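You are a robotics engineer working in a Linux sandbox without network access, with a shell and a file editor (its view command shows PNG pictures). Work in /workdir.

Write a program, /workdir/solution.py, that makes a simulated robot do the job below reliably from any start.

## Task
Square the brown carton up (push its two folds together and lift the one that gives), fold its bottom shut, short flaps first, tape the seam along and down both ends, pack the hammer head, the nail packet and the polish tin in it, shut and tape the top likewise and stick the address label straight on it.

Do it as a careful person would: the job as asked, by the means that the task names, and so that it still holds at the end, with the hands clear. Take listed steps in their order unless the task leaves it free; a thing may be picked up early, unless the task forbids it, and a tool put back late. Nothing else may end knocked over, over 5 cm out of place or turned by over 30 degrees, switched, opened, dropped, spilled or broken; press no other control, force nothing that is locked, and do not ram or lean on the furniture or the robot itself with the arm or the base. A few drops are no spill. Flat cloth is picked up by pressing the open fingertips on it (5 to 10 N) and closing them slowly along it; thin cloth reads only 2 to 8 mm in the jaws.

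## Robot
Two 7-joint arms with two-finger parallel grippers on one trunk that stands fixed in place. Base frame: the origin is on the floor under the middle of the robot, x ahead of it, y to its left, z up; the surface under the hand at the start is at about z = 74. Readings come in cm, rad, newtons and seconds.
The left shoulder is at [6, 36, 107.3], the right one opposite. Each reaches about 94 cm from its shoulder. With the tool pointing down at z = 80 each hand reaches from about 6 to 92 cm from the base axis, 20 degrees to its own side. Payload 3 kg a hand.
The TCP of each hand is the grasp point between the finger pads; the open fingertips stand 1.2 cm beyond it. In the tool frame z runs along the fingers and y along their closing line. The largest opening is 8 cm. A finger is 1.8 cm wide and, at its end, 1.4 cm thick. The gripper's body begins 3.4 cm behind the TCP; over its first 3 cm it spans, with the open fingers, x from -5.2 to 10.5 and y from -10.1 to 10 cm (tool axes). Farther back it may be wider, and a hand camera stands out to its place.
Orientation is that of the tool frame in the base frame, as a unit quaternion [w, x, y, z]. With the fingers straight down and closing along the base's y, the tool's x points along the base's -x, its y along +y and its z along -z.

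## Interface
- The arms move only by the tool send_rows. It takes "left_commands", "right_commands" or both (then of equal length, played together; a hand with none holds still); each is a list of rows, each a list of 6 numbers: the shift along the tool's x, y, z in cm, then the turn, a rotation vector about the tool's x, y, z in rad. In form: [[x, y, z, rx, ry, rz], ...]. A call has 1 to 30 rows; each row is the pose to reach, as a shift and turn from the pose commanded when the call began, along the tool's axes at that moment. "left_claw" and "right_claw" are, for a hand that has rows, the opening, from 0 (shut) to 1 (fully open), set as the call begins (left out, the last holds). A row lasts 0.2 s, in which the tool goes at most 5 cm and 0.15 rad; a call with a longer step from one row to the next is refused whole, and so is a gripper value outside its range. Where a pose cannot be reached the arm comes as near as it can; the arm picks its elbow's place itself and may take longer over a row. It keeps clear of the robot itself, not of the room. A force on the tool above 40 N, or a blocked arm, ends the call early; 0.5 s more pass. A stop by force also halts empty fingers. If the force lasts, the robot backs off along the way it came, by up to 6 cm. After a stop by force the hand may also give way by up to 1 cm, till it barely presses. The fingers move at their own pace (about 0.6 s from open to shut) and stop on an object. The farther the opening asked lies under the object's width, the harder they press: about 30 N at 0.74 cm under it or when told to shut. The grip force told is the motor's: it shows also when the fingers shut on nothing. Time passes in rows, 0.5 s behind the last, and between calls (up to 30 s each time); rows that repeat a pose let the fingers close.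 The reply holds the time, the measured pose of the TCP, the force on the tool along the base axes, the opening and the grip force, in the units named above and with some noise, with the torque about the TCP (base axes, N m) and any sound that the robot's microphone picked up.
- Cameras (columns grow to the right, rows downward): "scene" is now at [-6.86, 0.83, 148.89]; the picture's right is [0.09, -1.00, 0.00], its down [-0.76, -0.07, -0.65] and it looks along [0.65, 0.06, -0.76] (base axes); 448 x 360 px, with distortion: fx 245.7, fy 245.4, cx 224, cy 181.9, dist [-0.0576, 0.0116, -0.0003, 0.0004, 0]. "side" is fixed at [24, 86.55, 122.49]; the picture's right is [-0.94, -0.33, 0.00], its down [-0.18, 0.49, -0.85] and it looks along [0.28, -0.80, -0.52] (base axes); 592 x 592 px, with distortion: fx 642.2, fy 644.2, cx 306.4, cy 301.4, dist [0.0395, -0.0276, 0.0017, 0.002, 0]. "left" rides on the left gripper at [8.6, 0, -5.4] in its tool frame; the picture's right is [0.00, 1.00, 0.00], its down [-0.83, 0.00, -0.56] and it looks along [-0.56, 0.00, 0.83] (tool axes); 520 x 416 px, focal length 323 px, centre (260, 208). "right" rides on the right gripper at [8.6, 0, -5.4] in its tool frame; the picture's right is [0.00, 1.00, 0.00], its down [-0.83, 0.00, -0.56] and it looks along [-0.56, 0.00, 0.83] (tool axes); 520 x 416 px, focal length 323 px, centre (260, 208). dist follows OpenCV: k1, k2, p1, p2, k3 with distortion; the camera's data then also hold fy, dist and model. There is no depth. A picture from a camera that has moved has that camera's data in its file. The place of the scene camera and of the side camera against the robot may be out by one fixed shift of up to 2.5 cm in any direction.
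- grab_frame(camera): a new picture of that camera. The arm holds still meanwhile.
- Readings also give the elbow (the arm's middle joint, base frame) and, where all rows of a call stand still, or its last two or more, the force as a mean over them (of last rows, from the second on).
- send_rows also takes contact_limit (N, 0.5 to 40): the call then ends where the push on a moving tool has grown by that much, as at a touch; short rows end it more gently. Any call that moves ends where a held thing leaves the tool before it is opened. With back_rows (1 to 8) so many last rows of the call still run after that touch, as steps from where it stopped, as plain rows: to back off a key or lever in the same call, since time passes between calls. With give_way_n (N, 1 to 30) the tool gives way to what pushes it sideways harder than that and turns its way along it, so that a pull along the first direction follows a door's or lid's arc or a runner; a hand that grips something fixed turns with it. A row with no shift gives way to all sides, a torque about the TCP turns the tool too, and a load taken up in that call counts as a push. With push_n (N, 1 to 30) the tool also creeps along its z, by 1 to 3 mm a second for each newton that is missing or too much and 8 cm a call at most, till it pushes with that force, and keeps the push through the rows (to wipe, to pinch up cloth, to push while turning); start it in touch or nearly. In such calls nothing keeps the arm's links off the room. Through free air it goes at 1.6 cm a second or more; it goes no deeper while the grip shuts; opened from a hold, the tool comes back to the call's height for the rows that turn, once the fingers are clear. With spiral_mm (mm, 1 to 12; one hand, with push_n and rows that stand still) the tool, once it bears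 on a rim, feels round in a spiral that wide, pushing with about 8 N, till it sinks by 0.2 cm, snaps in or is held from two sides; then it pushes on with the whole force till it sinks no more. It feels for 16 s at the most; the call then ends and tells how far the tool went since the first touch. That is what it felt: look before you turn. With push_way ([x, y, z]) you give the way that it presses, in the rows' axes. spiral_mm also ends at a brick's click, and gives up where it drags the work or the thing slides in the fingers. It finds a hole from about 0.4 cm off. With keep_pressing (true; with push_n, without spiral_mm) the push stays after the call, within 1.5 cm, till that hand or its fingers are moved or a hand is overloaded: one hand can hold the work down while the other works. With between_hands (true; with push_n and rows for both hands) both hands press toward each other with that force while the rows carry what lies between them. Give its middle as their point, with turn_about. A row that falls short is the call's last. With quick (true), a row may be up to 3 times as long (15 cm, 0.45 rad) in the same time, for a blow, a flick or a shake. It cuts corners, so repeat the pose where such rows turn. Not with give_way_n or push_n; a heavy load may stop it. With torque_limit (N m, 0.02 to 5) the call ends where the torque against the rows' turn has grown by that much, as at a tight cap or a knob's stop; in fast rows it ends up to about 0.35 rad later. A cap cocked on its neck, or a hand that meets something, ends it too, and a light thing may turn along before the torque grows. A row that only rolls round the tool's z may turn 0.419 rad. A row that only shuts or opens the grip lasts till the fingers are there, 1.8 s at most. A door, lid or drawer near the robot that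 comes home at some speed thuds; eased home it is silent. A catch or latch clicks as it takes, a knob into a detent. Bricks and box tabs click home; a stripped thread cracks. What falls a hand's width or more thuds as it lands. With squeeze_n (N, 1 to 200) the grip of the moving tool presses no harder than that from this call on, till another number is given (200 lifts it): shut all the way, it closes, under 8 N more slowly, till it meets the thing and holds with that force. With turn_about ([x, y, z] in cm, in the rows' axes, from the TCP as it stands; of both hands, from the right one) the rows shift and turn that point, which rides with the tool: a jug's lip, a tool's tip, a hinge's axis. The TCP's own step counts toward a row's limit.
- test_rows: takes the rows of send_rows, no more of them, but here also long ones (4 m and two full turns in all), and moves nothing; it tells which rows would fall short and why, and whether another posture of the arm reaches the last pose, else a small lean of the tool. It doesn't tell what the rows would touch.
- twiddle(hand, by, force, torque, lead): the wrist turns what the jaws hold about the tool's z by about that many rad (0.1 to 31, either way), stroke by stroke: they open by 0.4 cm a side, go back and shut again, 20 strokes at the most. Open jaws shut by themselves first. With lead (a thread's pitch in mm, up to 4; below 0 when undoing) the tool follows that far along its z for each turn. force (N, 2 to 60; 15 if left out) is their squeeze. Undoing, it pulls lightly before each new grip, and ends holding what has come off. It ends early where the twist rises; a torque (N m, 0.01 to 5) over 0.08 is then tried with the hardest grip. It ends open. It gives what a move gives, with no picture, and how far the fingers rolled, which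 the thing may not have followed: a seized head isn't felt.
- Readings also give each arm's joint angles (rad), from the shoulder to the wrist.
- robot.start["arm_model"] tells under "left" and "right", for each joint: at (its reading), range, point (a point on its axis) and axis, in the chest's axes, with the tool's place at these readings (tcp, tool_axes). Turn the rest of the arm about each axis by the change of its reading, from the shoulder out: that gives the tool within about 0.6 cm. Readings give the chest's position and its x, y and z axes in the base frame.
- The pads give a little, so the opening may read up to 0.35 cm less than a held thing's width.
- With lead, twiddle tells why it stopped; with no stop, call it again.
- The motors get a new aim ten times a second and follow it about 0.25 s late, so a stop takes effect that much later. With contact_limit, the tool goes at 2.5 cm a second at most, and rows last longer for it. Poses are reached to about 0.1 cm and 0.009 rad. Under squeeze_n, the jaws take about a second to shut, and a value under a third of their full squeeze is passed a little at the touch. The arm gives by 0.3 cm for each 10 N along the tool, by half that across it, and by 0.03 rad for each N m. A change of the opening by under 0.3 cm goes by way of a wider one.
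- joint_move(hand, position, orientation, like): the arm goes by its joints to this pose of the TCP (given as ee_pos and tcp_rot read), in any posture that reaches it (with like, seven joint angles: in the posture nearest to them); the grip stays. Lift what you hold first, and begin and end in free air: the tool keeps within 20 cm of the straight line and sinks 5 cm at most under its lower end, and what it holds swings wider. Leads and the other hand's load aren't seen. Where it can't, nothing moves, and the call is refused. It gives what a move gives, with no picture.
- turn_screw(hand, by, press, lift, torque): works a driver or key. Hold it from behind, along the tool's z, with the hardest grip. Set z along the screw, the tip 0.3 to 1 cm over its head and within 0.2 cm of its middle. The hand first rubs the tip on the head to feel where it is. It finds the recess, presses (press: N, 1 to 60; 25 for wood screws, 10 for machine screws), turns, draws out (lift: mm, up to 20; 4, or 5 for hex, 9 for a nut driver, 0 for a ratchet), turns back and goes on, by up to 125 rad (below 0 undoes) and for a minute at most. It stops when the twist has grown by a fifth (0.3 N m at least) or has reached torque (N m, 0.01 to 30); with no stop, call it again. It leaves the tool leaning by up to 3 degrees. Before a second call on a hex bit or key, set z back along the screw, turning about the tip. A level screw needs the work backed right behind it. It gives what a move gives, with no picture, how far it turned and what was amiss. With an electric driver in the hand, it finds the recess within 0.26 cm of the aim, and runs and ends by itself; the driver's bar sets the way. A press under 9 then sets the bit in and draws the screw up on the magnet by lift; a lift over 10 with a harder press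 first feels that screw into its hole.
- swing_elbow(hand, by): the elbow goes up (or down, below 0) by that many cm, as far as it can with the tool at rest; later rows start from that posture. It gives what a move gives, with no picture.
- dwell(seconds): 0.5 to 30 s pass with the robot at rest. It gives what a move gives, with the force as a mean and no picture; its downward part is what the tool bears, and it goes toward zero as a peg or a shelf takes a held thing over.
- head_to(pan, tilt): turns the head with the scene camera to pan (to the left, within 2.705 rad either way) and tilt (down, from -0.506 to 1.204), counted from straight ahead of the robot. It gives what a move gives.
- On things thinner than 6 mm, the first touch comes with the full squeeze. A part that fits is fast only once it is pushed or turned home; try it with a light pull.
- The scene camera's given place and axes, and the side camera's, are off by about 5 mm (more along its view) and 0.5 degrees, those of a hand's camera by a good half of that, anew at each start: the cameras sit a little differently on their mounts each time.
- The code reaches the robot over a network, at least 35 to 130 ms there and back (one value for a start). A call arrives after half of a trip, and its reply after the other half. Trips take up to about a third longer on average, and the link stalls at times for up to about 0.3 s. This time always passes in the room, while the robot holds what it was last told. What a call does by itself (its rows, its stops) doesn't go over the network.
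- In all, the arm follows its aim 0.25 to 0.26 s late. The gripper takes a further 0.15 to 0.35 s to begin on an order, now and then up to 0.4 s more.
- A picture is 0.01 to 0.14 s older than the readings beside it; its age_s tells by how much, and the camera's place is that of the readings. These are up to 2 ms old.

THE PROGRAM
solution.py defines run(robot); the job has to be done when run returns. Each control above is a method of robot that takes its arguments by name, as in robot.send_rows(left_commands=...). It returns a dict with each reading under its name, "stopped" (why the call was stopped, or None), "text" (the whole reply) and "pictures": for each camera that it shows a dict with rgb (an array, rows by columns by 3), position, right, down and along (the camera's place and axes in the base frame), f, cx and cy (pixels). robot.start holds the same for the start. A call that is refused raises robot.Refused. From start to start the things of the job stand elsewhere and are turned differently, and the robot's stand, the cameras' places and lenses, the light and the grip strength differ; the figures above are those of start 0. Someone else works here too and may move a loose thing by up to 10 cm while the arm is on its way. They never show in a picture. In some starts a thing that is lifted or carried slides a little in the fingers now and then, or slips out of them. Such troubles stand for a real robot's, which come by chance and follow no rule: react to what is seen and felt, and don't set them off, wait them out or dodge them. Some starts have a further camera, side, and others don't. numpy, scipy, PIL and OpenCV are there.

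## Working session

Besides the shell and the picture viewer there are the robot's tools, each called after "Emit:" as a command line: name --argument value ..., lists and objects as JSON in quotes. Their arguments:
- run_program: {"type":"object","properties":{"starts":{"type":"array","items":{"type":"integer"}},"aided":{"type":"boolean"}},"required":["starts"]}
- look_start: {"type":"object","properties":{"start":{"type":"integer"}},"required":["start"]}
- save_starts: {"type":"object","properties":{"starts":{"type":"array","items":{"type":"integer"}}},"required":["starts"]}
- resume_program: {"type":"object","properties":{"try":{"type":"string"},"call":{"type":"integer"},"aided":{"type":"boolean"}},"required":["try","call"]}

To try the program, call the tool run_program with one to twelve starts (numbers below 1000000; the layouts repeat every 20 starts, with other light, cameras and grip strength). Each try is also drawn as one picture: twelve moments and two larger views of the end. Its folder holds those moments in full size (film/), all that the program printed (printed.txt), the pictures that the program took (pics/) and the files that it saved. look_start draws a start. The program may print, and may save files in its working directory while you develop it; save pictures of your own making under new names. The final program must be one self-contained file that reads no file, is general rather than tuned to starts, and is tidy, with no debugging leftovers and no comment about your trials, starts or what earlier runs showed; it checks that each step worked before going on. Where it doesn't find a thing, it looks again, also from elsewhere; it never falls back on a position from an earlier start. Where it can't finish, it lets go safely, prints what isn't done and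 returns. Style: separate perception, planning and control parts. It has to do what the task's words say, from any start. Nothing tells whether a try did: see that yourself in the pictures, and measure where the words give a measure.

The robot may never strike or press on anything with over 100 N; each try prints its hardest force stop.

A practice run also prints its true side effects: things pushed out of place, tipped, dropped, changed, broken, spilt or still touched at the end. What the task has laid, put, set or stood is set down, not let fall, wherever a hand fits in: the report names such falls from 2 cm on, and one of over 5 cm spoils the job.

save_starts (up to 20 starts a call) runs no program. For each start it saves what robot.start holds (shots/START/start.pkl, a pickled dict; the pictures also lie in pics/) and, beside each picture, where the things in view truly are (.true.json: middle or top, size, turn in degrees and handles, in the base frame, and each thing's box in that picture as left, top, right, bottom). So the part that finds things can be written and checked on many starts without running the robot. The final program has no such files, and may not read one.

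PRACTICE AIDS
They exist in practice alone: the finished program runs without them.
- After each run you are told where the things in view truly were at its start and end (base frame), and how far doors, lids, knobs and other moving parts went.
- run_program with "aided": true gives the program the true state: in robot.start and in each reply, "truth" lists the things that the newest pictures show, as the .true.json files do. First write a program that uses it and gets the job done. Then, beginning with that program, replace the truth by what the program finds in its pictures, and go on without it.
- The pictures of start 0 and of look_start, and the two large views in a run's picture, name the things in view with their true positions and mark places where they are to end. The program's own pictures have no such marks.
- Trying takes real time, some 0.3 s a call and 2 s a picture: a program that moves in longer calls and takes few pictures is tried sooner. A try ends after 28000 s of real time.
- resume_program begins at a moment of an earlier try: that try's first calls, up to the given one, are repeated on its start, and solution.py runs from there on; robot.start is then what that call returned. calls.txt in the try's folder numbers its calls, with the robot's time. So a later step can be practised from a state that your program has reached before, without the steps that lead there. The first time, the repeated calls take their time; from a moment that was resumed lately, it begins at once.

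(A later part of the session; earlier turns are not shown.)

```bash
cd /workdir; ls; wc -l src/*.py
```

```text
bak
build.py
dev
pics
runs
shots
solution.py
src
start0
tmp
   158 src/a_geometry.py
   180 src/b_models.py
   352 src/c_perception.py
   440 src/d_planning.py
    97 src/dev.py
   157 src/e_control.py
   669 src/f_job.py
  2053 total
```

```bash
cd /workdir; cat src/a_geometry.py src/b_models.py
```

```text
"""Square up, tape, fill, shut and label a carton with two arms.

Lengths are in cm, forces in N, and angles in degrees unless a name says otherwise. A pose is a pair
(position of the TCP, matrix whose columns are the tool's axes). The parts of this file are geometry,
models, perception, planning, control and the job itself.
"""
import contextlib
import itertools
from dataclasses import dataclass, replace

import cv2
import numpy as np
from scipy import optimize
from scipy.spatial import ConvexHull
from scipy.spatial.transform import Rotation

# ======================================================================================================
# Geometry
# ======================================================================================================

EX, EY, EZ = np.eye(3)
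SIDE = {'left': 1, 'right': -1}
TIP_REACH = 1.2         # the fingertips stand this far beyond the TCP
TIP_HALF = 0.9          # half a finger's width
FINGER = 1.4            # a finger's thickness
FULL_OPENING = 8.0


def vec(*values):
    return np.array(values, float)


def unit(v):
    return np.asarray(v, float) / np.linalg.norm(v, axis=-1, keepdims=True)


def sin(degrees):
    return np.sin(np.radians(degrees))


def cos(degrees):
    return np.cos(np.radians(degrees))


def bearing(v):
    return np.degrees(np.arctan2(v[1], v[0]))


def wrap(degrees, period=360.0):
    """The equivalent angle nearest to zero."""
    return (degrees + period / 2) % period - period / 2


def rot(axis, degrees):
    return Rotation.from_rotvec(np.radians(degrees) * np.asarray(axis, float)).as_matrix()


def rotation_between(first, second):
    """Rotation vector (rad), in the first orientation's axes, that leads to the second."""
    return Rotation.from_matrix(first.T @ second).as_rotvec()


def tool_axes(z, x):
    z = unit(z)
    x = unit(x - z * (x @ z))
    return np.column_stack([x, np.cross(z, x), z])


def upright(yaw=0.0):
    """Fingers straight down; at yaw 0 they close along y and the camera is on the robot's side."""
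    return rot(EZ, yaw) @ tool_axes(-EZ, -EX)


def lean(toward, degrees, camera_ahead):
    """Fingers tilted from the vertical toward a level direction, closing across that direction."""
    x = toward * cos(degrees) + EZ * sin(degrees)
    return tool_axes(toward * sin(degrees) - EZ * cos(degrees), x if camera_ahead else -x)


def tilt_and_yaw(axes):
    """The tilt (rotation vector, degrees) and the yaw for which axes = rot(tilt, 1) @ upright(yaw)."""
    across = np.cross(-EZ, axes[:, 2])
    size = np.linalg.norm(across)
    tilt = across / (size + 1e-12) * np.degrees(np.arctan2(size, -axes[2, 2]))
    return tilt, bearing(-rot(tilt, -1.0) @ axes[:, 0])


def tip_at(point, axes, edge=0.0, reach=TIP_REACH):
    """Pose that puts the fingertips' middle, or their edge at tool x = edge, at a point."""
    return np.asarray(point, float) - axes @ vec(edge, 0, reach), axes


def shifted(pose, by):
    return pose[0] + np.asarray(by, float), pose[1]


def between(first, second, share):
    turn = Rotation.from_rotvec(share * rotation_between(first[1], second[1])).as_matrix()
    return first[0] + (second[0] - first[0]) * share, first[1] @ turn


def steps_needed(first, second, step, swing):
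    """The number of steps from one pose to another, if none is longer than a step (cm) or a swing (rad)."""
    distance, turn = np.linalg.norm(second[0] - first[0]), np.linalg.norm(rotation_between(first[1], second[1]))
    return int(np.ceil(max(distance / step, turn / swing) - 1e-6))


def filled_in(way, step, swing):
    return way[:1] + [between(*pair, share) for pair in zip(way, way[1:])
                      for share in np.linspace(0, 1, 1 + steps_needed(*pair, step, swing))[1:]]


def together(*moments):
    """Each hand's list of poses, from moments that give a pose by hand."""
    return {hand: [moment[hand] for moment in moments] for hand in moments[0]}


@dataclass(frozen=True, eq=False)
class Frame:
    """A place and a turn about the vertical."""
    origin: np.ndarray
    yaw: float = 0.0

    @property
    def axes(self):
        c, s = cos(self.yaw), sin(self.yaw)
        return np.array([[c, -s, 0], [s, c, 0], [0, 0, 1]])

    def to_base(self, points):
        return self.origin + np.asarray(points, float) @ self.axes.T

    def to_local(self, points):
        return (np.asarray(points, float) - self.origin) @ self.axes

    def pose(self, local):
        return self.to_base(local[0]), self.axes @ local[1]

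    def local_pose(self, pose):
        return self.to_local(pose[0]), self.axes.T @ pose[1]

    def place(self, parts):
        return [self.to_base(part) for part in parts]

    def moved(self, by=(0, 0, 0), turn=0.0):
        return Frame(self.to_base(by), self.yaw + turn)

    def toward(self, other, share):
        return Frame(self.origin + (other.origin - self.origin) * share, self.yaw + (other.yaw - self.yaw) * share)

    def nearest_turn(self, other, period):
        """This frame, turned by whole periods to come nearest to another."""
        return Frame(self.origin, other.yaw + wrap(self.yaw - other.yaw, period))

    def gap(self, other):
        return np.linalg.norm((other.origin - self.origin)[:2])


BASE = Frame(np.zeros(3))


# ======================================================================================================
# Models: a part is the corners of a convex solid, in a frame that stands on the table under its thing
# ======================================================================================================

TABLE_HEIGHT = 74.0
SHOULDER = {hand: vec(6, 36 * side, 107.3) for hand, side in SIDE.items()}
CAMERA_AT, CAMERA_TILT = vec(8.6, 0, -5.4), 34.2


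def box(xs, ys, zs):
    return np.array(list(itertools.product(xs, ys, zs)), float)


def prism(outline, zs):
    return np.array([(x, y, z) for x, y in outline for z in zs], float)


def cylinder(x, y, radius, zs):
    return prism([(x + radius * cos(a), y + radius * sin(a)) for a in range(0, 360, 15)], zs)


PEDESTALS = [cylinder(*shoulder[:2], 14, (TABLE_HEIGHT, shoulder[2] + 15)) for shoulder in SHOULDER.values()]


def hand_boxes(opening):
    """Fingers, body, motor, camera and wrist, in the tool frame."""
    inner = opening / 2
    fingers = [box((-TIP_HALF, TIP_HALF), (side * inner, side * (inner + thickness)), zs)
               for side in (1, -1) for thickness, zs in ((FINGER, (-1, TIP_REACH)), (2.9, (-3.4, -1)))]
    return fingers + [box((-2.7, 2.7), (-10.2, 10.2), (-10, -3.4)), box((-5.2, -2.7), (-1.7, 1.7), (-7.8, -4.2)),
                      box((7.5, 11.2), (-2.2, 2.2), (-8, -4.7)), box((-4.2, 4.2), (-4.2, 4.2), (-20, -10.5))]


def hand_parts(pose, opening):
    return [pose[0] + part @ pose[1].T for part in hand_boxes(opening)]


class Arm:
    """Foretells the joints of an arm, which follow the tool with the least turning, for many cases at once."""

    EASY = vec(0.0, -0.3, 0.0, 2.3, 0.0, 1.05, -0.7)
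    LEVER = 30.0            # cm that a radian of the tool's turn counts for
    STRETCHED = 0.8         # rad of the elbow, below which the arm is too straight to be guided well
    WRIST_RADIUS = 6.0

    def __init__(self, model, chest):
        self.rest, self.range = vec(*model['at']), np.array(model['range'])
        self.range[3, 0] = self.STRETCHED
        self.points, self.axes = np.array(model['point']) + chest, unit(model['axis'])
        self.tool = vec(*model['tcp']) + chest, np.array(model['tool_axes']).T

    def rehearse(self, frames, way):
        """For a way given in each of some frames: the least room (rad) that the joints keep, and the wrist's places."""
        origins, turns = np.array([frame.origin for frame in frames]), np.array([frame.axes for frame in frames])
        heading = bearing((origins + turns @ way[0][0] - self.points[0]).T)
        yaw = tilt_and_yaw(way[0][1])[1] + np.array([frame.yaw for frame in frames])
        joints = np.tile(self.EASY, (len(frames), 1))
        joints[:, [0, 6]] = np.radians([heading, heading - yaw]).T * self.axes[0, 2]
        joints[:, 6] = self.EASY[6] + wrap(joints[:, 6] - self.EASY[6], 2 * np.pi)
        room, wrists = np.full(len(frames), np.inf), []
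        for position, axes in filled_in(way, 4.0, 0.15):
            joints, wrist, arrived = self._follow(joints, origins + turns @ position, turns @ axes, 8 if wrists else 30)
            free = np.minimum(joints - self.range[:, 0], self.range[:, 1] - joints).min(axis=1)
            room = np.minimum(room, np.where(arrived, free, -1.0))
            wrists.append(wrist)
        return room, np.array(wrists)

    def _follow(self, joints, positions, axes, steps):
        """The joints and the wrist after some steps toward poses, and whether the tool is there."""
        joints, wrist, away = joints.copy(), np.zeros((len(joints), 3)), np.ones(len(joints), bool)
        while steps and away.any():
            position, turn, jacobian, wrist[away] = self._chain(joints[away])
            twist = Rotation.from_matrix(axes[away] @ turn.transpose(0, 2, 1)).as_rotvec()
            error = np.hstack([positions[away] - position, self.LEVER * twist])
            pull = np.linalg.solve(jacobian @ jacobian.transpose(0, 2, 1) + 2 * np.eye(6), error[:, :, None])
            change = (jacobian.transpose(0, 2, 1) @ pull)[:, :, 0]
            joints[away] += change * 0.2 / np.maximum(np.abs(change).max(axis=1, keepdims=True), 0.2)
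            away[away] = np.linalg.norm(error, axis=1) > 0.25
            steps -= 1
        return joints, wrist, ~away

    def _chain(self, joints):
        """The TCP, the tool's axes, the Jacobian and the wrist."""
        turn, shift, points, axes = np.tile(np.eye(3), (len(joints), 1, 1)), 0, [], []
        for point, axis, angles in zip(self.points, self.axes, (joints - self.rest).T):
            points.append(turn @ point + shift)
            axes.append(turn @ axis)
            turn = turn @ Rotation.from_rotvec(angles[:, None] * axis).as_matrix()
            shift = points[-1] - turn @ point
        position, axes = turn @ self.tool[0] + shift, np.stack(axes, axis=2)
        levers = np.cross(axes, position[:, :, None] - np.stack(points, axis=2), axis=1)
        return position, turn @ self.tool[1], np.concatenate([levers, self.LEVER * axes], axis=1), points[5]


@dataclass(frozen=True, eq=False)
class Thing:
    name: str
    colour: str
    parts: tuple            # the parts that show this colour
    period: int             # the turn after which it looks the same
    others: tuple = ()

    @property
    def bulk(self):
        return self.parts + self.others

    @property
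    def size(self):
        return np.ptp(np.vstack(self.parts), axis=0)


HAMMER = Thing('hammer head', 'grey', (prism([(-4.75, -1.5), (1.4, -1.5), (4.75, -0.35), (4.75, 0.35), (1.4, 1.5), (-4.75, 1.5)], (0, 3)),), 360)
PACKET = Thing('nail packet', 'blue', (box((-4, 4), (-2.25, 2.25), (0, 2.8)),), 180)
TIN = Thing('polish tin', 'red', (cylinder(0, 0, 2.7, (0, 3.2)),), 1)
GUN = Thing('tape gun', 'red', (box((-15.3, -2.6), (-2.7, -0.6), (1.3, 4.5)), cylinder(3.8, 0.95, 5.35, (0.5, 5.5))), 360,
            (box((-3.5, 8.5), (-3.5, 2.5), (0, 0.5)), box((8.5, 15.4), (-6.3, -1.0), (0, 5.8))))
FEEDER = Thing('label feeder', 'grey', (box((-5.3, 5.7), (-5.9, 5.9), (0, 7.4)),), 90, (box((-8.4, -5), (-4, 4), (6.8, 7.5)),))
LABEL = Thing('address label', 'white', (box((-4.55, 4.55), (-2.9, 2.9), (0, 0.01)),), 180)
LEAFLET = Thing('leaflet', 'white', (np.array([(x, y, z) for x, z in ((0, 0.5), (16, 28.5), (20, 0)) for y in (-20.6, 20.6)]),), 360)
ITEMS = (HAMMER, PACKET, TIN)

FEEDER_TOP, LABEL_ON_FEEDER = 7.5, -3.75
GUN_GRIP, GUN_HANDLE = vec(-3.8, -1.7, 2.9), 2.2
ROLLER, ROLLER_RADIUS = vec(14.15, -5.05, 2.9), 1.2

# The carton. Flat or lying, its frame has x along the folds, the bottom toward -x and the short upper panel toward +y.
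# Standing, x runs along the seam. A flap's angle is 0 in line with its wall and 90 when shut.
LENGTH, WIDTH, FLAP, CARD = 20.0, 14.0, 7.0, 0.35
END, FLANK = LENGTH / 2 + CARD, WIDTH / 2 + CARD
TUBE_HALF, FLAT_HALF = 11.6, (LENGTH + WIDTH) / 2
FLAT = Thing('brown carton', 'card', (box((-TUBE_HALF, TUBE_HALF), (-3, FLAT_HALF), (0, 0.35)),
                                      box((-TUBE_HALF, TUBE_HALF), (-FLAT_HALF, 3), (0.9, 1.25)),
                                      box((-11.2, 11.2), (-FLAT_HALF, FLAT_HALF), (0.2, 0.9))), 180)


OPEN, SPREAD, AJAR, SHUT = (0, 0, 0), (-95, -95, 0), (50, 50, 88), (90, 90, 90)
LYING_STATES = ((4,), (30,), (60,), (84,))


@dataclass(frozen=True)
class Stance:
    """Heights on the standing carton."""
    middle: float
    short_hinge: float
    long_hinge: float
    top: float


BOTTOM_UP, UPRIGHT = (Stance(middle, middle + 4.22, middle + 4.62, middle + 4.75) for middle in (TUBE_HALF, 4.75))


def flap_axes(outward, angle):
    """Direction from a flap's hinge to its edge, and the normal of its outer face."""
    return EZ * cos(angle) - outward * sin(angle), outward * cos(angle) + EZ * sin(angle)


@dataclass(frozen=True, eq=False)
class Carton:
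    """The opened carton: lying (no stance; bends = angle of its walls) or standing (bends = left, right, short flaps)."""
    frame: Frame
    bends: tuple
    stance: Stance = None

    @property
    def bulk(self):
        """Lying, the carton counts as one solid; standing, as its walls and the flaps on top of them."""
        if self.stance is None:
            run, rise = WIDTH * cos(self.bends[0]) / 2, WIDTH * sin(self.bends[0]) + 0.7
            return self.frame.place([np.vstack([box((-11.4, 11.4), (shift - 10.25, shift + 10.25), (z,)) for shift, z in ((run, 0), (-run, rise))])])
        boards = []
        for outward, apart, span, hinge, bend in (
                *[(side * EY, WIDTH, LENGTH, self.stance.long_hinge, bend) for side, bend in zip((1, -1), self.bends)],
                *[(side * EX, LENGTH, WIDTH - CARD, self.stance.short_hinge, self.bends[2]) for side in (1, -1)]):
            for angle, reach, extra in ((0, -hinge, CARD), (bend, FLAP, 0)):
                along, normal = flap_axes(outward, angle)
                corners = box((0, reach), (0, CARD), (-span / 2 - extra, span / 2 + extra)) @ np.array([along, normal, np.cross(EZ, outward)])
                boards.append(corners + outward * apart / 2 + EZ * hinge)
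        return self.frame.place(boards)
```

```bash
cd /workdir; cat src/c_perception.py
```

```text
# ======================================================================================================
# Perception
# ======================================================================================================

@dataclass(frozen=True)
class View:
    """A hand camera's picture with the camera's place; the columns of axes are its right, down and along."""
    hand: str
    rgb: np.ndarray
    position: np.ndarray
    axes: np.ndarray
    focal: float
    centre: np.ndarray
    tint: np.ndarray = None     # log of red/green, green/blue and brightness, each against the table's
    valid: np.ndarray = None    # pixels that the fingers do not hide

    @staticmethod
    def of(hand, picture):
        axes = np.column_stack([picture[name] for name in ('right', 'down', 'along')])
        return View(hand, picture['rgb'], vec(*picture['position']), Rotation.from_matrix(axes).as_matrix(),
                    picture['f'], vec(picture['cx'], picture['cy']) - 0.5)

    def remounted(self, mount):
        """The view with its camera shifted (cm) and turned (degrees) in its own axes."""
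        return replace(self, position=self.position + self.axes @ mount[:3], axes=self.axes @ rot(mount[3:], 1.0))

    def project(self, points):
        local = (points - self.position) @ self.axes
        return self.centre + self.focal * local[..., :2] / np.maximum(local[..., 2:], 1.0)

    def rays(self, pixels):
        return unit(np.column_stack([(pixels - self.centre) / self.focal, np.ones(len(pixels))]) @ self.axes.T)

    def sample(self, image, points):
        """Values of an image where points (rows by columns by 3) are seen; zero outside the picture."""
        pixels = self.project(points).astype(np.float32)
        return cv2.remap(image.astype(np.float32), pixels[..., 0], pixels[..., 1], cv2.INTER_LINEAR)


def finger_free(shape):
    """Mask of the pixels that the open fingers leave free."""
    rows, columns = np.indices(shape[:2]) / vec(*shape[:2])[:, None, None]
    return ((rows < 0.66) | (np.abs(columns - 0.5) < 0.19)).astype(np.float32)


def calibrate_mounts(views, table):
    """Shift and turn of each hand's camera on its mount, such that features seen twice line up."""
    sift = cv2.SIFT_create(nfeatures=1500, contrastThreshold=0.012)
    features = [sift.detectAndCompute(cv2.cvtColor(view.rgb, cv2.COLOR_RGB2GRAY), finger_free(view.rgb.shape).astype(np.uint8))
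                for view in views]
    pairs = []
    for (i, (points_i, marks_i)), (j, (points_j, marks_j)) in itertools.combinations(enumerate(features), 2):
        if min(len(points_i), len(points_j)) < 2:
            continue
        matches = [m for m, second in cv2.BFMatcher().knnMatch(marks_i, marks_j, k=2) if m.distance < 0.8 * second.distance]
        if matches:
            pairs.append((i, j, np.array([points_i[m.queryIdx].pt for m in matches]) - 0.25,
                          np.array([points_j[m.trainIdx].pt for m in matches]) - 0.25))

    def misses(mounts):
        """For each match, by how much its two rays miss each other and at what height."""
        moved = [view.remounted(mounts[:6] if view.hand == 'left' else mounts[6:]) for view in views]
        gaps, heights = [], []
        for i, j, pixels_i, pixels_j in pairs:
            first, second, offset = moved[i].rays(pixels_i), moved[j].rays(pixels_j), moved[j].position - moved[i].position
            normal = np.cross(first, second)
            size = np.linalg.norm(normal, axis=1) + 1e-9
            gaps.append(normal @ offset / size)
            heights.append(moved[i].position[2] + first[:, 2] * np.sum(np.cross(offset, second) * normal, axis=1) / size ** 2)
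        return np.concatenate(gaps), np.concatenate(heights) - table

    mounts = np.zeros(12)
    if pairs:
        gaps, heights = misses(mounts)
        good = (np.abs(gaps) < 1.5) & (heights > -2.5) & (heights < 30)
        for scale in (0.3, 0.1, 0.05):
            mounts = optimize.least_squares(lambda m: np.r_[misses(m)[0][good], 0.15 * m], mounts, loss='cauchy', f_scale=scale).x
    return {'left': mounts[:6], 'right': mounts[6:]}


def log_colours(rgb):
    red, green, blue = np.log(cv2.GaussianBlur(rgb.astype(np.float32), (0, 0), 1.0) + 6).transpose(2, 0, 1)
    return np.dstack([red - green, green - blue, (red + green + blue) / 3])


def table_colour(views, table):
    """Log colour of the bare table: of the brown that one camera's views show there, the part that is less yellow than card."""
    ahead = np.dstack([*np.meshgrid(np.arange(45.0, 65), np.arange(-50.0, 60)), np.full((110, 20), table)])
    colours = np.vstack([view.sample(log_colours(view.rgb), ahead)[view.sample(finger_free(view.rgb.shape), ahead) > 0.99]
                         for view in views])
    brown = colours[np.abs(colours[:, 0] - np.median(colours[:, 0])) < 0.07]
    return np.median(brown[np.abs(brown[:, 1] - np.percentile(brown[:, 1], 20)) < 0.04], axis=0)


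class Cameras:
    """Knows how the hand cameras sit on their mounts and how the table looks to each."""

    def __init__(self, views, table):
        self.mounts = calibrate_mounts(views, table)
        self.table_colour = {hand: table_colour([view for view in views if view.hand == hand], table) for hand in SIDE}

    def develop(self, view):
        return replace(view.remounted(self.mounts[view.hand]), valid=finger_free(view.rgb.shape),
                       tint=log_colours(view.rgb) - self.table_colour[view.hand])


def ramp(values, against, certain):
    """Evidence that goes from -1 at one value to 1 at the other."""
    return np.clip(2 * (values - against) / (certain - against) - 1, -1, 1)


def evidence(view, colour):
    """How much each pixel speaks for a colour, from -1 to 1."""
    redness, yellowness, lightness = view.tint.transpose(2, 0, 1)
    warmth = redness + yellowness
    grey = ramp(warmth, -0.06, -0.25)
    if colour == 'blue':
        values = np.minimum(grey, cv2.dilate(ramp(warmth, -0.56, -0.72), np.ones((61, 61))))
    elif colour == 'white':
        values = cv2.morphologyEx(np.minimum(grey, ramp(lightness, 0.0, 0.5)), cv2.MORPH_CLOSE, np.ones((9, 9)))
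    else:
        values = {'grey': grey, 'wood': np.minimum(-grey, ramp(lightness, -1.2, -0.8)),
                  'red': ramp(redness, 0.1, 0.3), 'card': ramp(yellowness, 0.015, 0.08)}[colour]
    return cv2.GaussianBlur(values.astype(np.float32), (0, 0), 1.2)


def fill_parts(shape, outlines):
    """Mask of the convex hulls of some sets of pixels."""
    mask = np.zeros(shape, np.uint8)
    for pixels in outlines:
        cv2.fillConvexPoly(mask, cv2.convexHull(np.rint(16 * np.clip(pixels, -2000, 2500)).astype(np.int32)), 1, shift=4)
    return mask


def silhouette(view, parts):
    return fill_parts(view.rgb.shape[:2], [view.project(part) for part in parts])


CELL = 0.5
PLAN = np.dstack(np.meshgrid(np.arange(10, 115, CELL), np.arange(-70, 85, CELL)))


def within(frame, reach):
    """The plan's cells near a frame."""
    return np.linalg.norm(PLAN - frame.origin[:2], axis=2) < reach


def on_table(table):
    """The plan's cells well inside the table's outline."""
    return cv2.erode(fill_parts(PLAN.shape[:2], [(table[:, 0] - PLAN[0, 0]) / CELL]), np.ones((9, 9))) > 0


def climb(score, guess, steps):
    """The parameters, from a guess on, at which a score is highest."""
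    simplex = guess + np.vstack([np.zeros(len(guess)), np.diag(steps)])
    return optimize.minimize(lambda p: -score(p), guess, method='Nelder-Mead',
                             options={'initial_simplex': simplex, 'xatol': 0.02, 'fatol': np.inf, 'maxfev': 50 * len(guess)}).x


class Search:
    """Looks for a shape of one colour in some views, disregarding what other, known parts cover."""

    def __init__(self, views, colour, known=()):
        self.views = views
        self.weights = [view.valid * (1 - cv2.dilate(silhouette(view, known), np.ones((5, 5)))) for view in views]
        self.maps = [evidence(view, colour) * weight for view, weight in zip(views, self.weights)]

    def at(self, points):
        """The evidence at points (rows by columns by 3); zero where no view shows them."""
        total = sum(view.sample(values, points) for view, values in zip(self.views, self.maps))
        return total / (0.3 + sum(view.sample(weight, points) for view, weight in zip(self.views, self.weights)))

    def plan(self, height):
        return self.at(np.dstack([PLAN, np.full(PLAN.shape[:2], height)])).astype(np.float32)

    def spots(self, parts, height, yaws, allowed):
        """For each yaw, the (x, y, yaw) among the allowed cells at which the parts' footprint stands out best at a height."""
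        plan = self.plan(height)
        reach = int(np.linalg.norm(np.vstack(parts)[:, :2], axis=1).max() / CELL) + 5
        for yaw in yaws:
            inside = fill_parts((2 * reach + 1,) * 2, [(part @ rot(EZ, yaw).T)[:, :2] / CELL + reach for part in parts]).astype(np.float32)
            around = cv2.dilate(inside, np.ones((9, 9))) - inside
            response = np.where(allowed, cv2.filter2D(plan, -1, inside / inside.sum() - around / around.sum()), -9)
            yield vec(*PLAN[np.unravel_index(response.argmax(), response.shape)], yaw)

    def score(self, parts):
        return sum(np.vdot(silhouette(view, parts), values) for view, values in zip(self.views, self.maps))

    def fit(self, model, guess, steps):
        """The parameters, from a guess on, at which a model's silhouette covers the most evidence."""
        for share in (1.0, 0.4, 0.15):
            guess = climb(lambda p: self.score(model(p)), guess, share * vec(*steps))
        return guess

    def contrast(self, parts):
        """Mean evidence inside the silhouette less that around it: near 2 for a perfect match."""
        sums = np.zeros((2, 2))
        for view, values, weight in zip(self.views, self.maps, self.weights):
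            inside = silhouette(view, parts)
            for k, mask in enumerate((inside, cv2.dilate(inside, np.ones((21, 21))) - inside)):
                sums[k] += np.vdot(mask, values), np.vdot(mask, weight)
        inside, around = sums[:, 0] / (sums[:, 1] + 100)
        return inside - around


BOX_EDGES = np.array([(k, k | bit) for k in range(8) for bit in (1, 2, 4) if not k & bit])


def edge_pieces(boxes):
    """The first and the second ends of short pieces of some boxes' edges."""
    ends, shares = np.array(boxes)[:, BOX_EDGES].reshape(-1, 1, 2, 3), np.linspace(0.04, 0.96, 11)[:, None]
    points = ends[:, :, 0] + shares * (ends[:, :, 1] - ends[:, :, 0])
    return np.stack([points[:, :-1], points[:, 1:]]).reshape(2, -1, 3)


def hidden(points, eye, boxes):
    """Which points some boxes hide from an eye."""
    covered = np.zeros(len(points), bool)
    for corners in boxes:
        inverse = np.linalg.inv(corners[[4, 2, 1]] - corners[0])
        crossings = (vec(0.01, 0.99)[:, None, None] - (eye - corners[0]) @ inverse) / ((points - eye) @ inverse + 1e-9)
        covered |= crossings.min(axis=0).max(axis=1) < np.minimum(crossings.max(axis=0).min(axis=1), 1)
    return covered


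class Edges:
    """Tells how well the edges of some boxes, near a first place, lie on steps of brightness in views blurred by some pixels."""

    def __init__(self, views, boxes, known, blur):
        middles = edge_pieces(boxes).mean(axis=0)
        self.views = views
        self.slopes = [17 * np.hypot(blur, 1) * np.dstack(np.gradient(cv2.GaussianBlur(view.tint @ (0, -1, 1), (0, 0), blur))) for view in views]
        self.seen = [(view.sample(view.valid, middles[None])[0] > 0.99) & ~hidden(middles, view.position, [*boxes, *known]) for view in views]

    def score(self, boxes):
        """The share of the visible edges' length that shows."""
        pieces, shown, total = edge_pieces(boxes), 0, 1
        for view, slopes, seen in zip(self.views, self.slopes, self.seen):
            if seen.any():
                runs, slope = np.subtract(*view.project(pieces[:, seen])), view.sample(slopes, pieces[:, seen].mean(axis=0)[None])[0]
                lengths = np.linalg.norm(runs, axis=1) + 1e-6
                shown += lengths @ np.tanh(np.abs((slope * runs) @ (1, -1)) / lengths)
                total += lengths.sum()
        return shown / total


GOOD_CONTRAST, GOOD_CARTON = 0.95, 0.65


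def level_frame(parameters, level):
    return Frame(vec(*parameters[:2], level), wrap(parameters[2]))


def find_thing(thing, views, level, known, allowed):
    """The frame of a thing that stands on a level among the allowed cells, or None."""
    def model(parameters):
        return level_frame(parameters, level).place(thing.parts)

    search = Search(views, thing.colour, known)
    height, yaws = (0, range(-30, 31, 10)) if thing is LEAFLET else (thing.size[2], range(0, thing.period, 8))
    spots = search.spots(thing.parts, level + height, yaws, allowed)
    found = search.fit(model, max(spots, key=lambda p: search.score(model(p)) * max(search.contrast(model(p)), 0.01)), (1, 1, 5))
    frame = level_frame(found, level)
    return frame if search.contrast(model(found)) > GOOD_CONTRAST and np.any(allowed & within(frame, CELL)) else None


def find_table(views, level):
    """Outline (x, y) of the part of the table that the views show."""
    wood = cv2.morphologyEx((Search(views, 'wood').plan(level) > 0.4).astype(np.uint8), cv2.MORPH_OPEN, np.ones((7, 7)))
    _, patches, stats, _ = cv2.connectedComponentsWithStats(wood)
    largest = (patches == 1 + stats[1:, cv2.CC_STAT_AREA].argmax()).astype(np.uint8)
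    without_overhangs = cv2.morphologyEx(largest, cv2.MORPH_OPEN, np.ones((41, 1)))
    return cv2.convexHull(PLAN[without_overhangs > 0].astype(np.float32))


def find_feeder(views, level, known, allowed):
    """The feeder's frame, with x along its label and away from the label's free end, or None."""
    body = find_thing(FEEDER, views, level, known, allowed)
    label = body and find_thing(LABEL, views, level + FEEDER_TOP, (), within(body, 6))
    if not label:
        return None
    yaw = label.yaw if label.to_local(body.origin)[0] > 0 else wrap(label.yaw + 180)
    return Frame(label.origin, yaw).moved((-LABEL_ON_FEEDER, 0, -FEEDER_TOP))


def find_flat(views, level, known, allowed, last=None):
    """The flat carton's frame, or None. Its last frame, or else the slots between its upper flaps, tell its ends apart."""
    frame = find_thing(FLAT, views, level, known, allowed)
    if frame is None:
        return None

    def slot_darkness(candidate):
        strips = candidate.to_base(box(np.r_[-10.5:-5.4:0.5, 5.5:10.6:0.5], np.arange(1.5, 4.6, 0.15), (1.0,)).reshape(22, -1, 3))
        seen = [view.sample(view.tint[..., 2], strips).mean(axis=0) for view in views if view.sample(view.valid, strips).min() > 0.99]
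        return np.mean([np.median(profile) - profile.min() for profile in seen]) if seen else 0.0

    frame = frame.nearest_turn(last, 180) if last else max((frame, Frame(frame.origin, wrap(frame.yaw + 180))), key=slot_darkness)
    search = Search(views, FLAT.colour, known)
    return level_frame(search.fit(lambda p: level_frame(p, level).place(FLAT.parts), vec(*frame.origin[:2], frame.yaw), (0.4, 0.4, 2)), level)


def fit_carton(views, guess, known):
    """The opened carton near a guess, and how well it fits. Its colour tells roughly where it is, and its edges exactly."""
    search, loose = Search(views, 'card', known), () if guess.bends == SHUT else guess.bends

    def carton(parameters):
        return replace(guess, frame=level_frame(parameters, guess.frame.origin[2]), bends=tuple(parameters[3:]) or guess.bends)

    def sharpened(parameters):
        def merit(p):
            return edges.score(carton(p).bulk) - 0.0015 * np.abs(p[3:] - loose).sum()

        for blur in (5, 2.5, 1):
            edges = Edges(views, carton(parameters).bulk, known, blur)
            parameters = climb(merit, parameters, blur * np.r_[0.15, 0.15, 0.7, [3] * len(loose)])
        return merit(parameters), carton(parameters)

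    place = vec(*guess.frame.origin[:2], guess.frame.yaw)
    rough = np.r_[search.fit(lambda p: carton(p).bulk, place, (3, 3, 8)), loose]
    starts = np.r_[place, loose], rough, search.fit(lambda p: carton(p).bulk, rough, (0.7, 0.7, 3) + (15,) * len(loose))
    merit, found = max(map(sharpened, starts), key=lambda fit: fit[0])
    return merit + 0.15 * search.contrast(found.bulk), found


def find_carton(views, guesses, known):
    """The opened carton in whichever of some states fits best, or None; in doubt, the first state."""
    fits = [fit_carton(views, guess, known) for guess in guesses]
    merit, found = max(fits, key=lambda fit: fit[0] + 0.03 * (fit is fits[0]))
    return found if merit > GOOD_CARTON else None


def coloured_area(views, colour, frame, half_length, half_width):
    """The area (square cm) that shows a colour in a level rectangle around a frame."""
    xs, ys = (np.arange(-half, half + 0.1, CELL) for half in (half_length, half_width))
    return CELL ** 2 * np.sum(Search(views, colour).at(frame.to_base(box(xs, ys, (0,)).reshape(len(xs), -1, 3))) > 0.3)


def taped_share(view, middle, across):
    """The share of some points on a strip's middle line at which it is warmer in colour than the card on both sides."""
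    def warmth(*offsets):
        return view.sample(view.tint @ (1, 1, 0), middle[:, None] + np.outer(offsets, across)).mean(axis=1)

    return np.mean(warmth(-1.2, -0.6, 0.6, 1.2) - warmth(-5, -4, 4, 5) > 0.12)


def measure_tape(view, carton, end):
    """In a view of the far (1) or the near (-1) end: the shares of that half of the seam and of its leg that tape covers."""
    frame, top = carton.frame, carton.stance.top
    strips = box(end * np.arange(0, 9.6, 0.5), (0,), (top,)), box((end * END,), (0,), top - np.arange(0.5, 4.1, 0.25))
    return [taped_share(view, frame.to_base(strip), frame.axes[:, 1]) for strip in strips]
```

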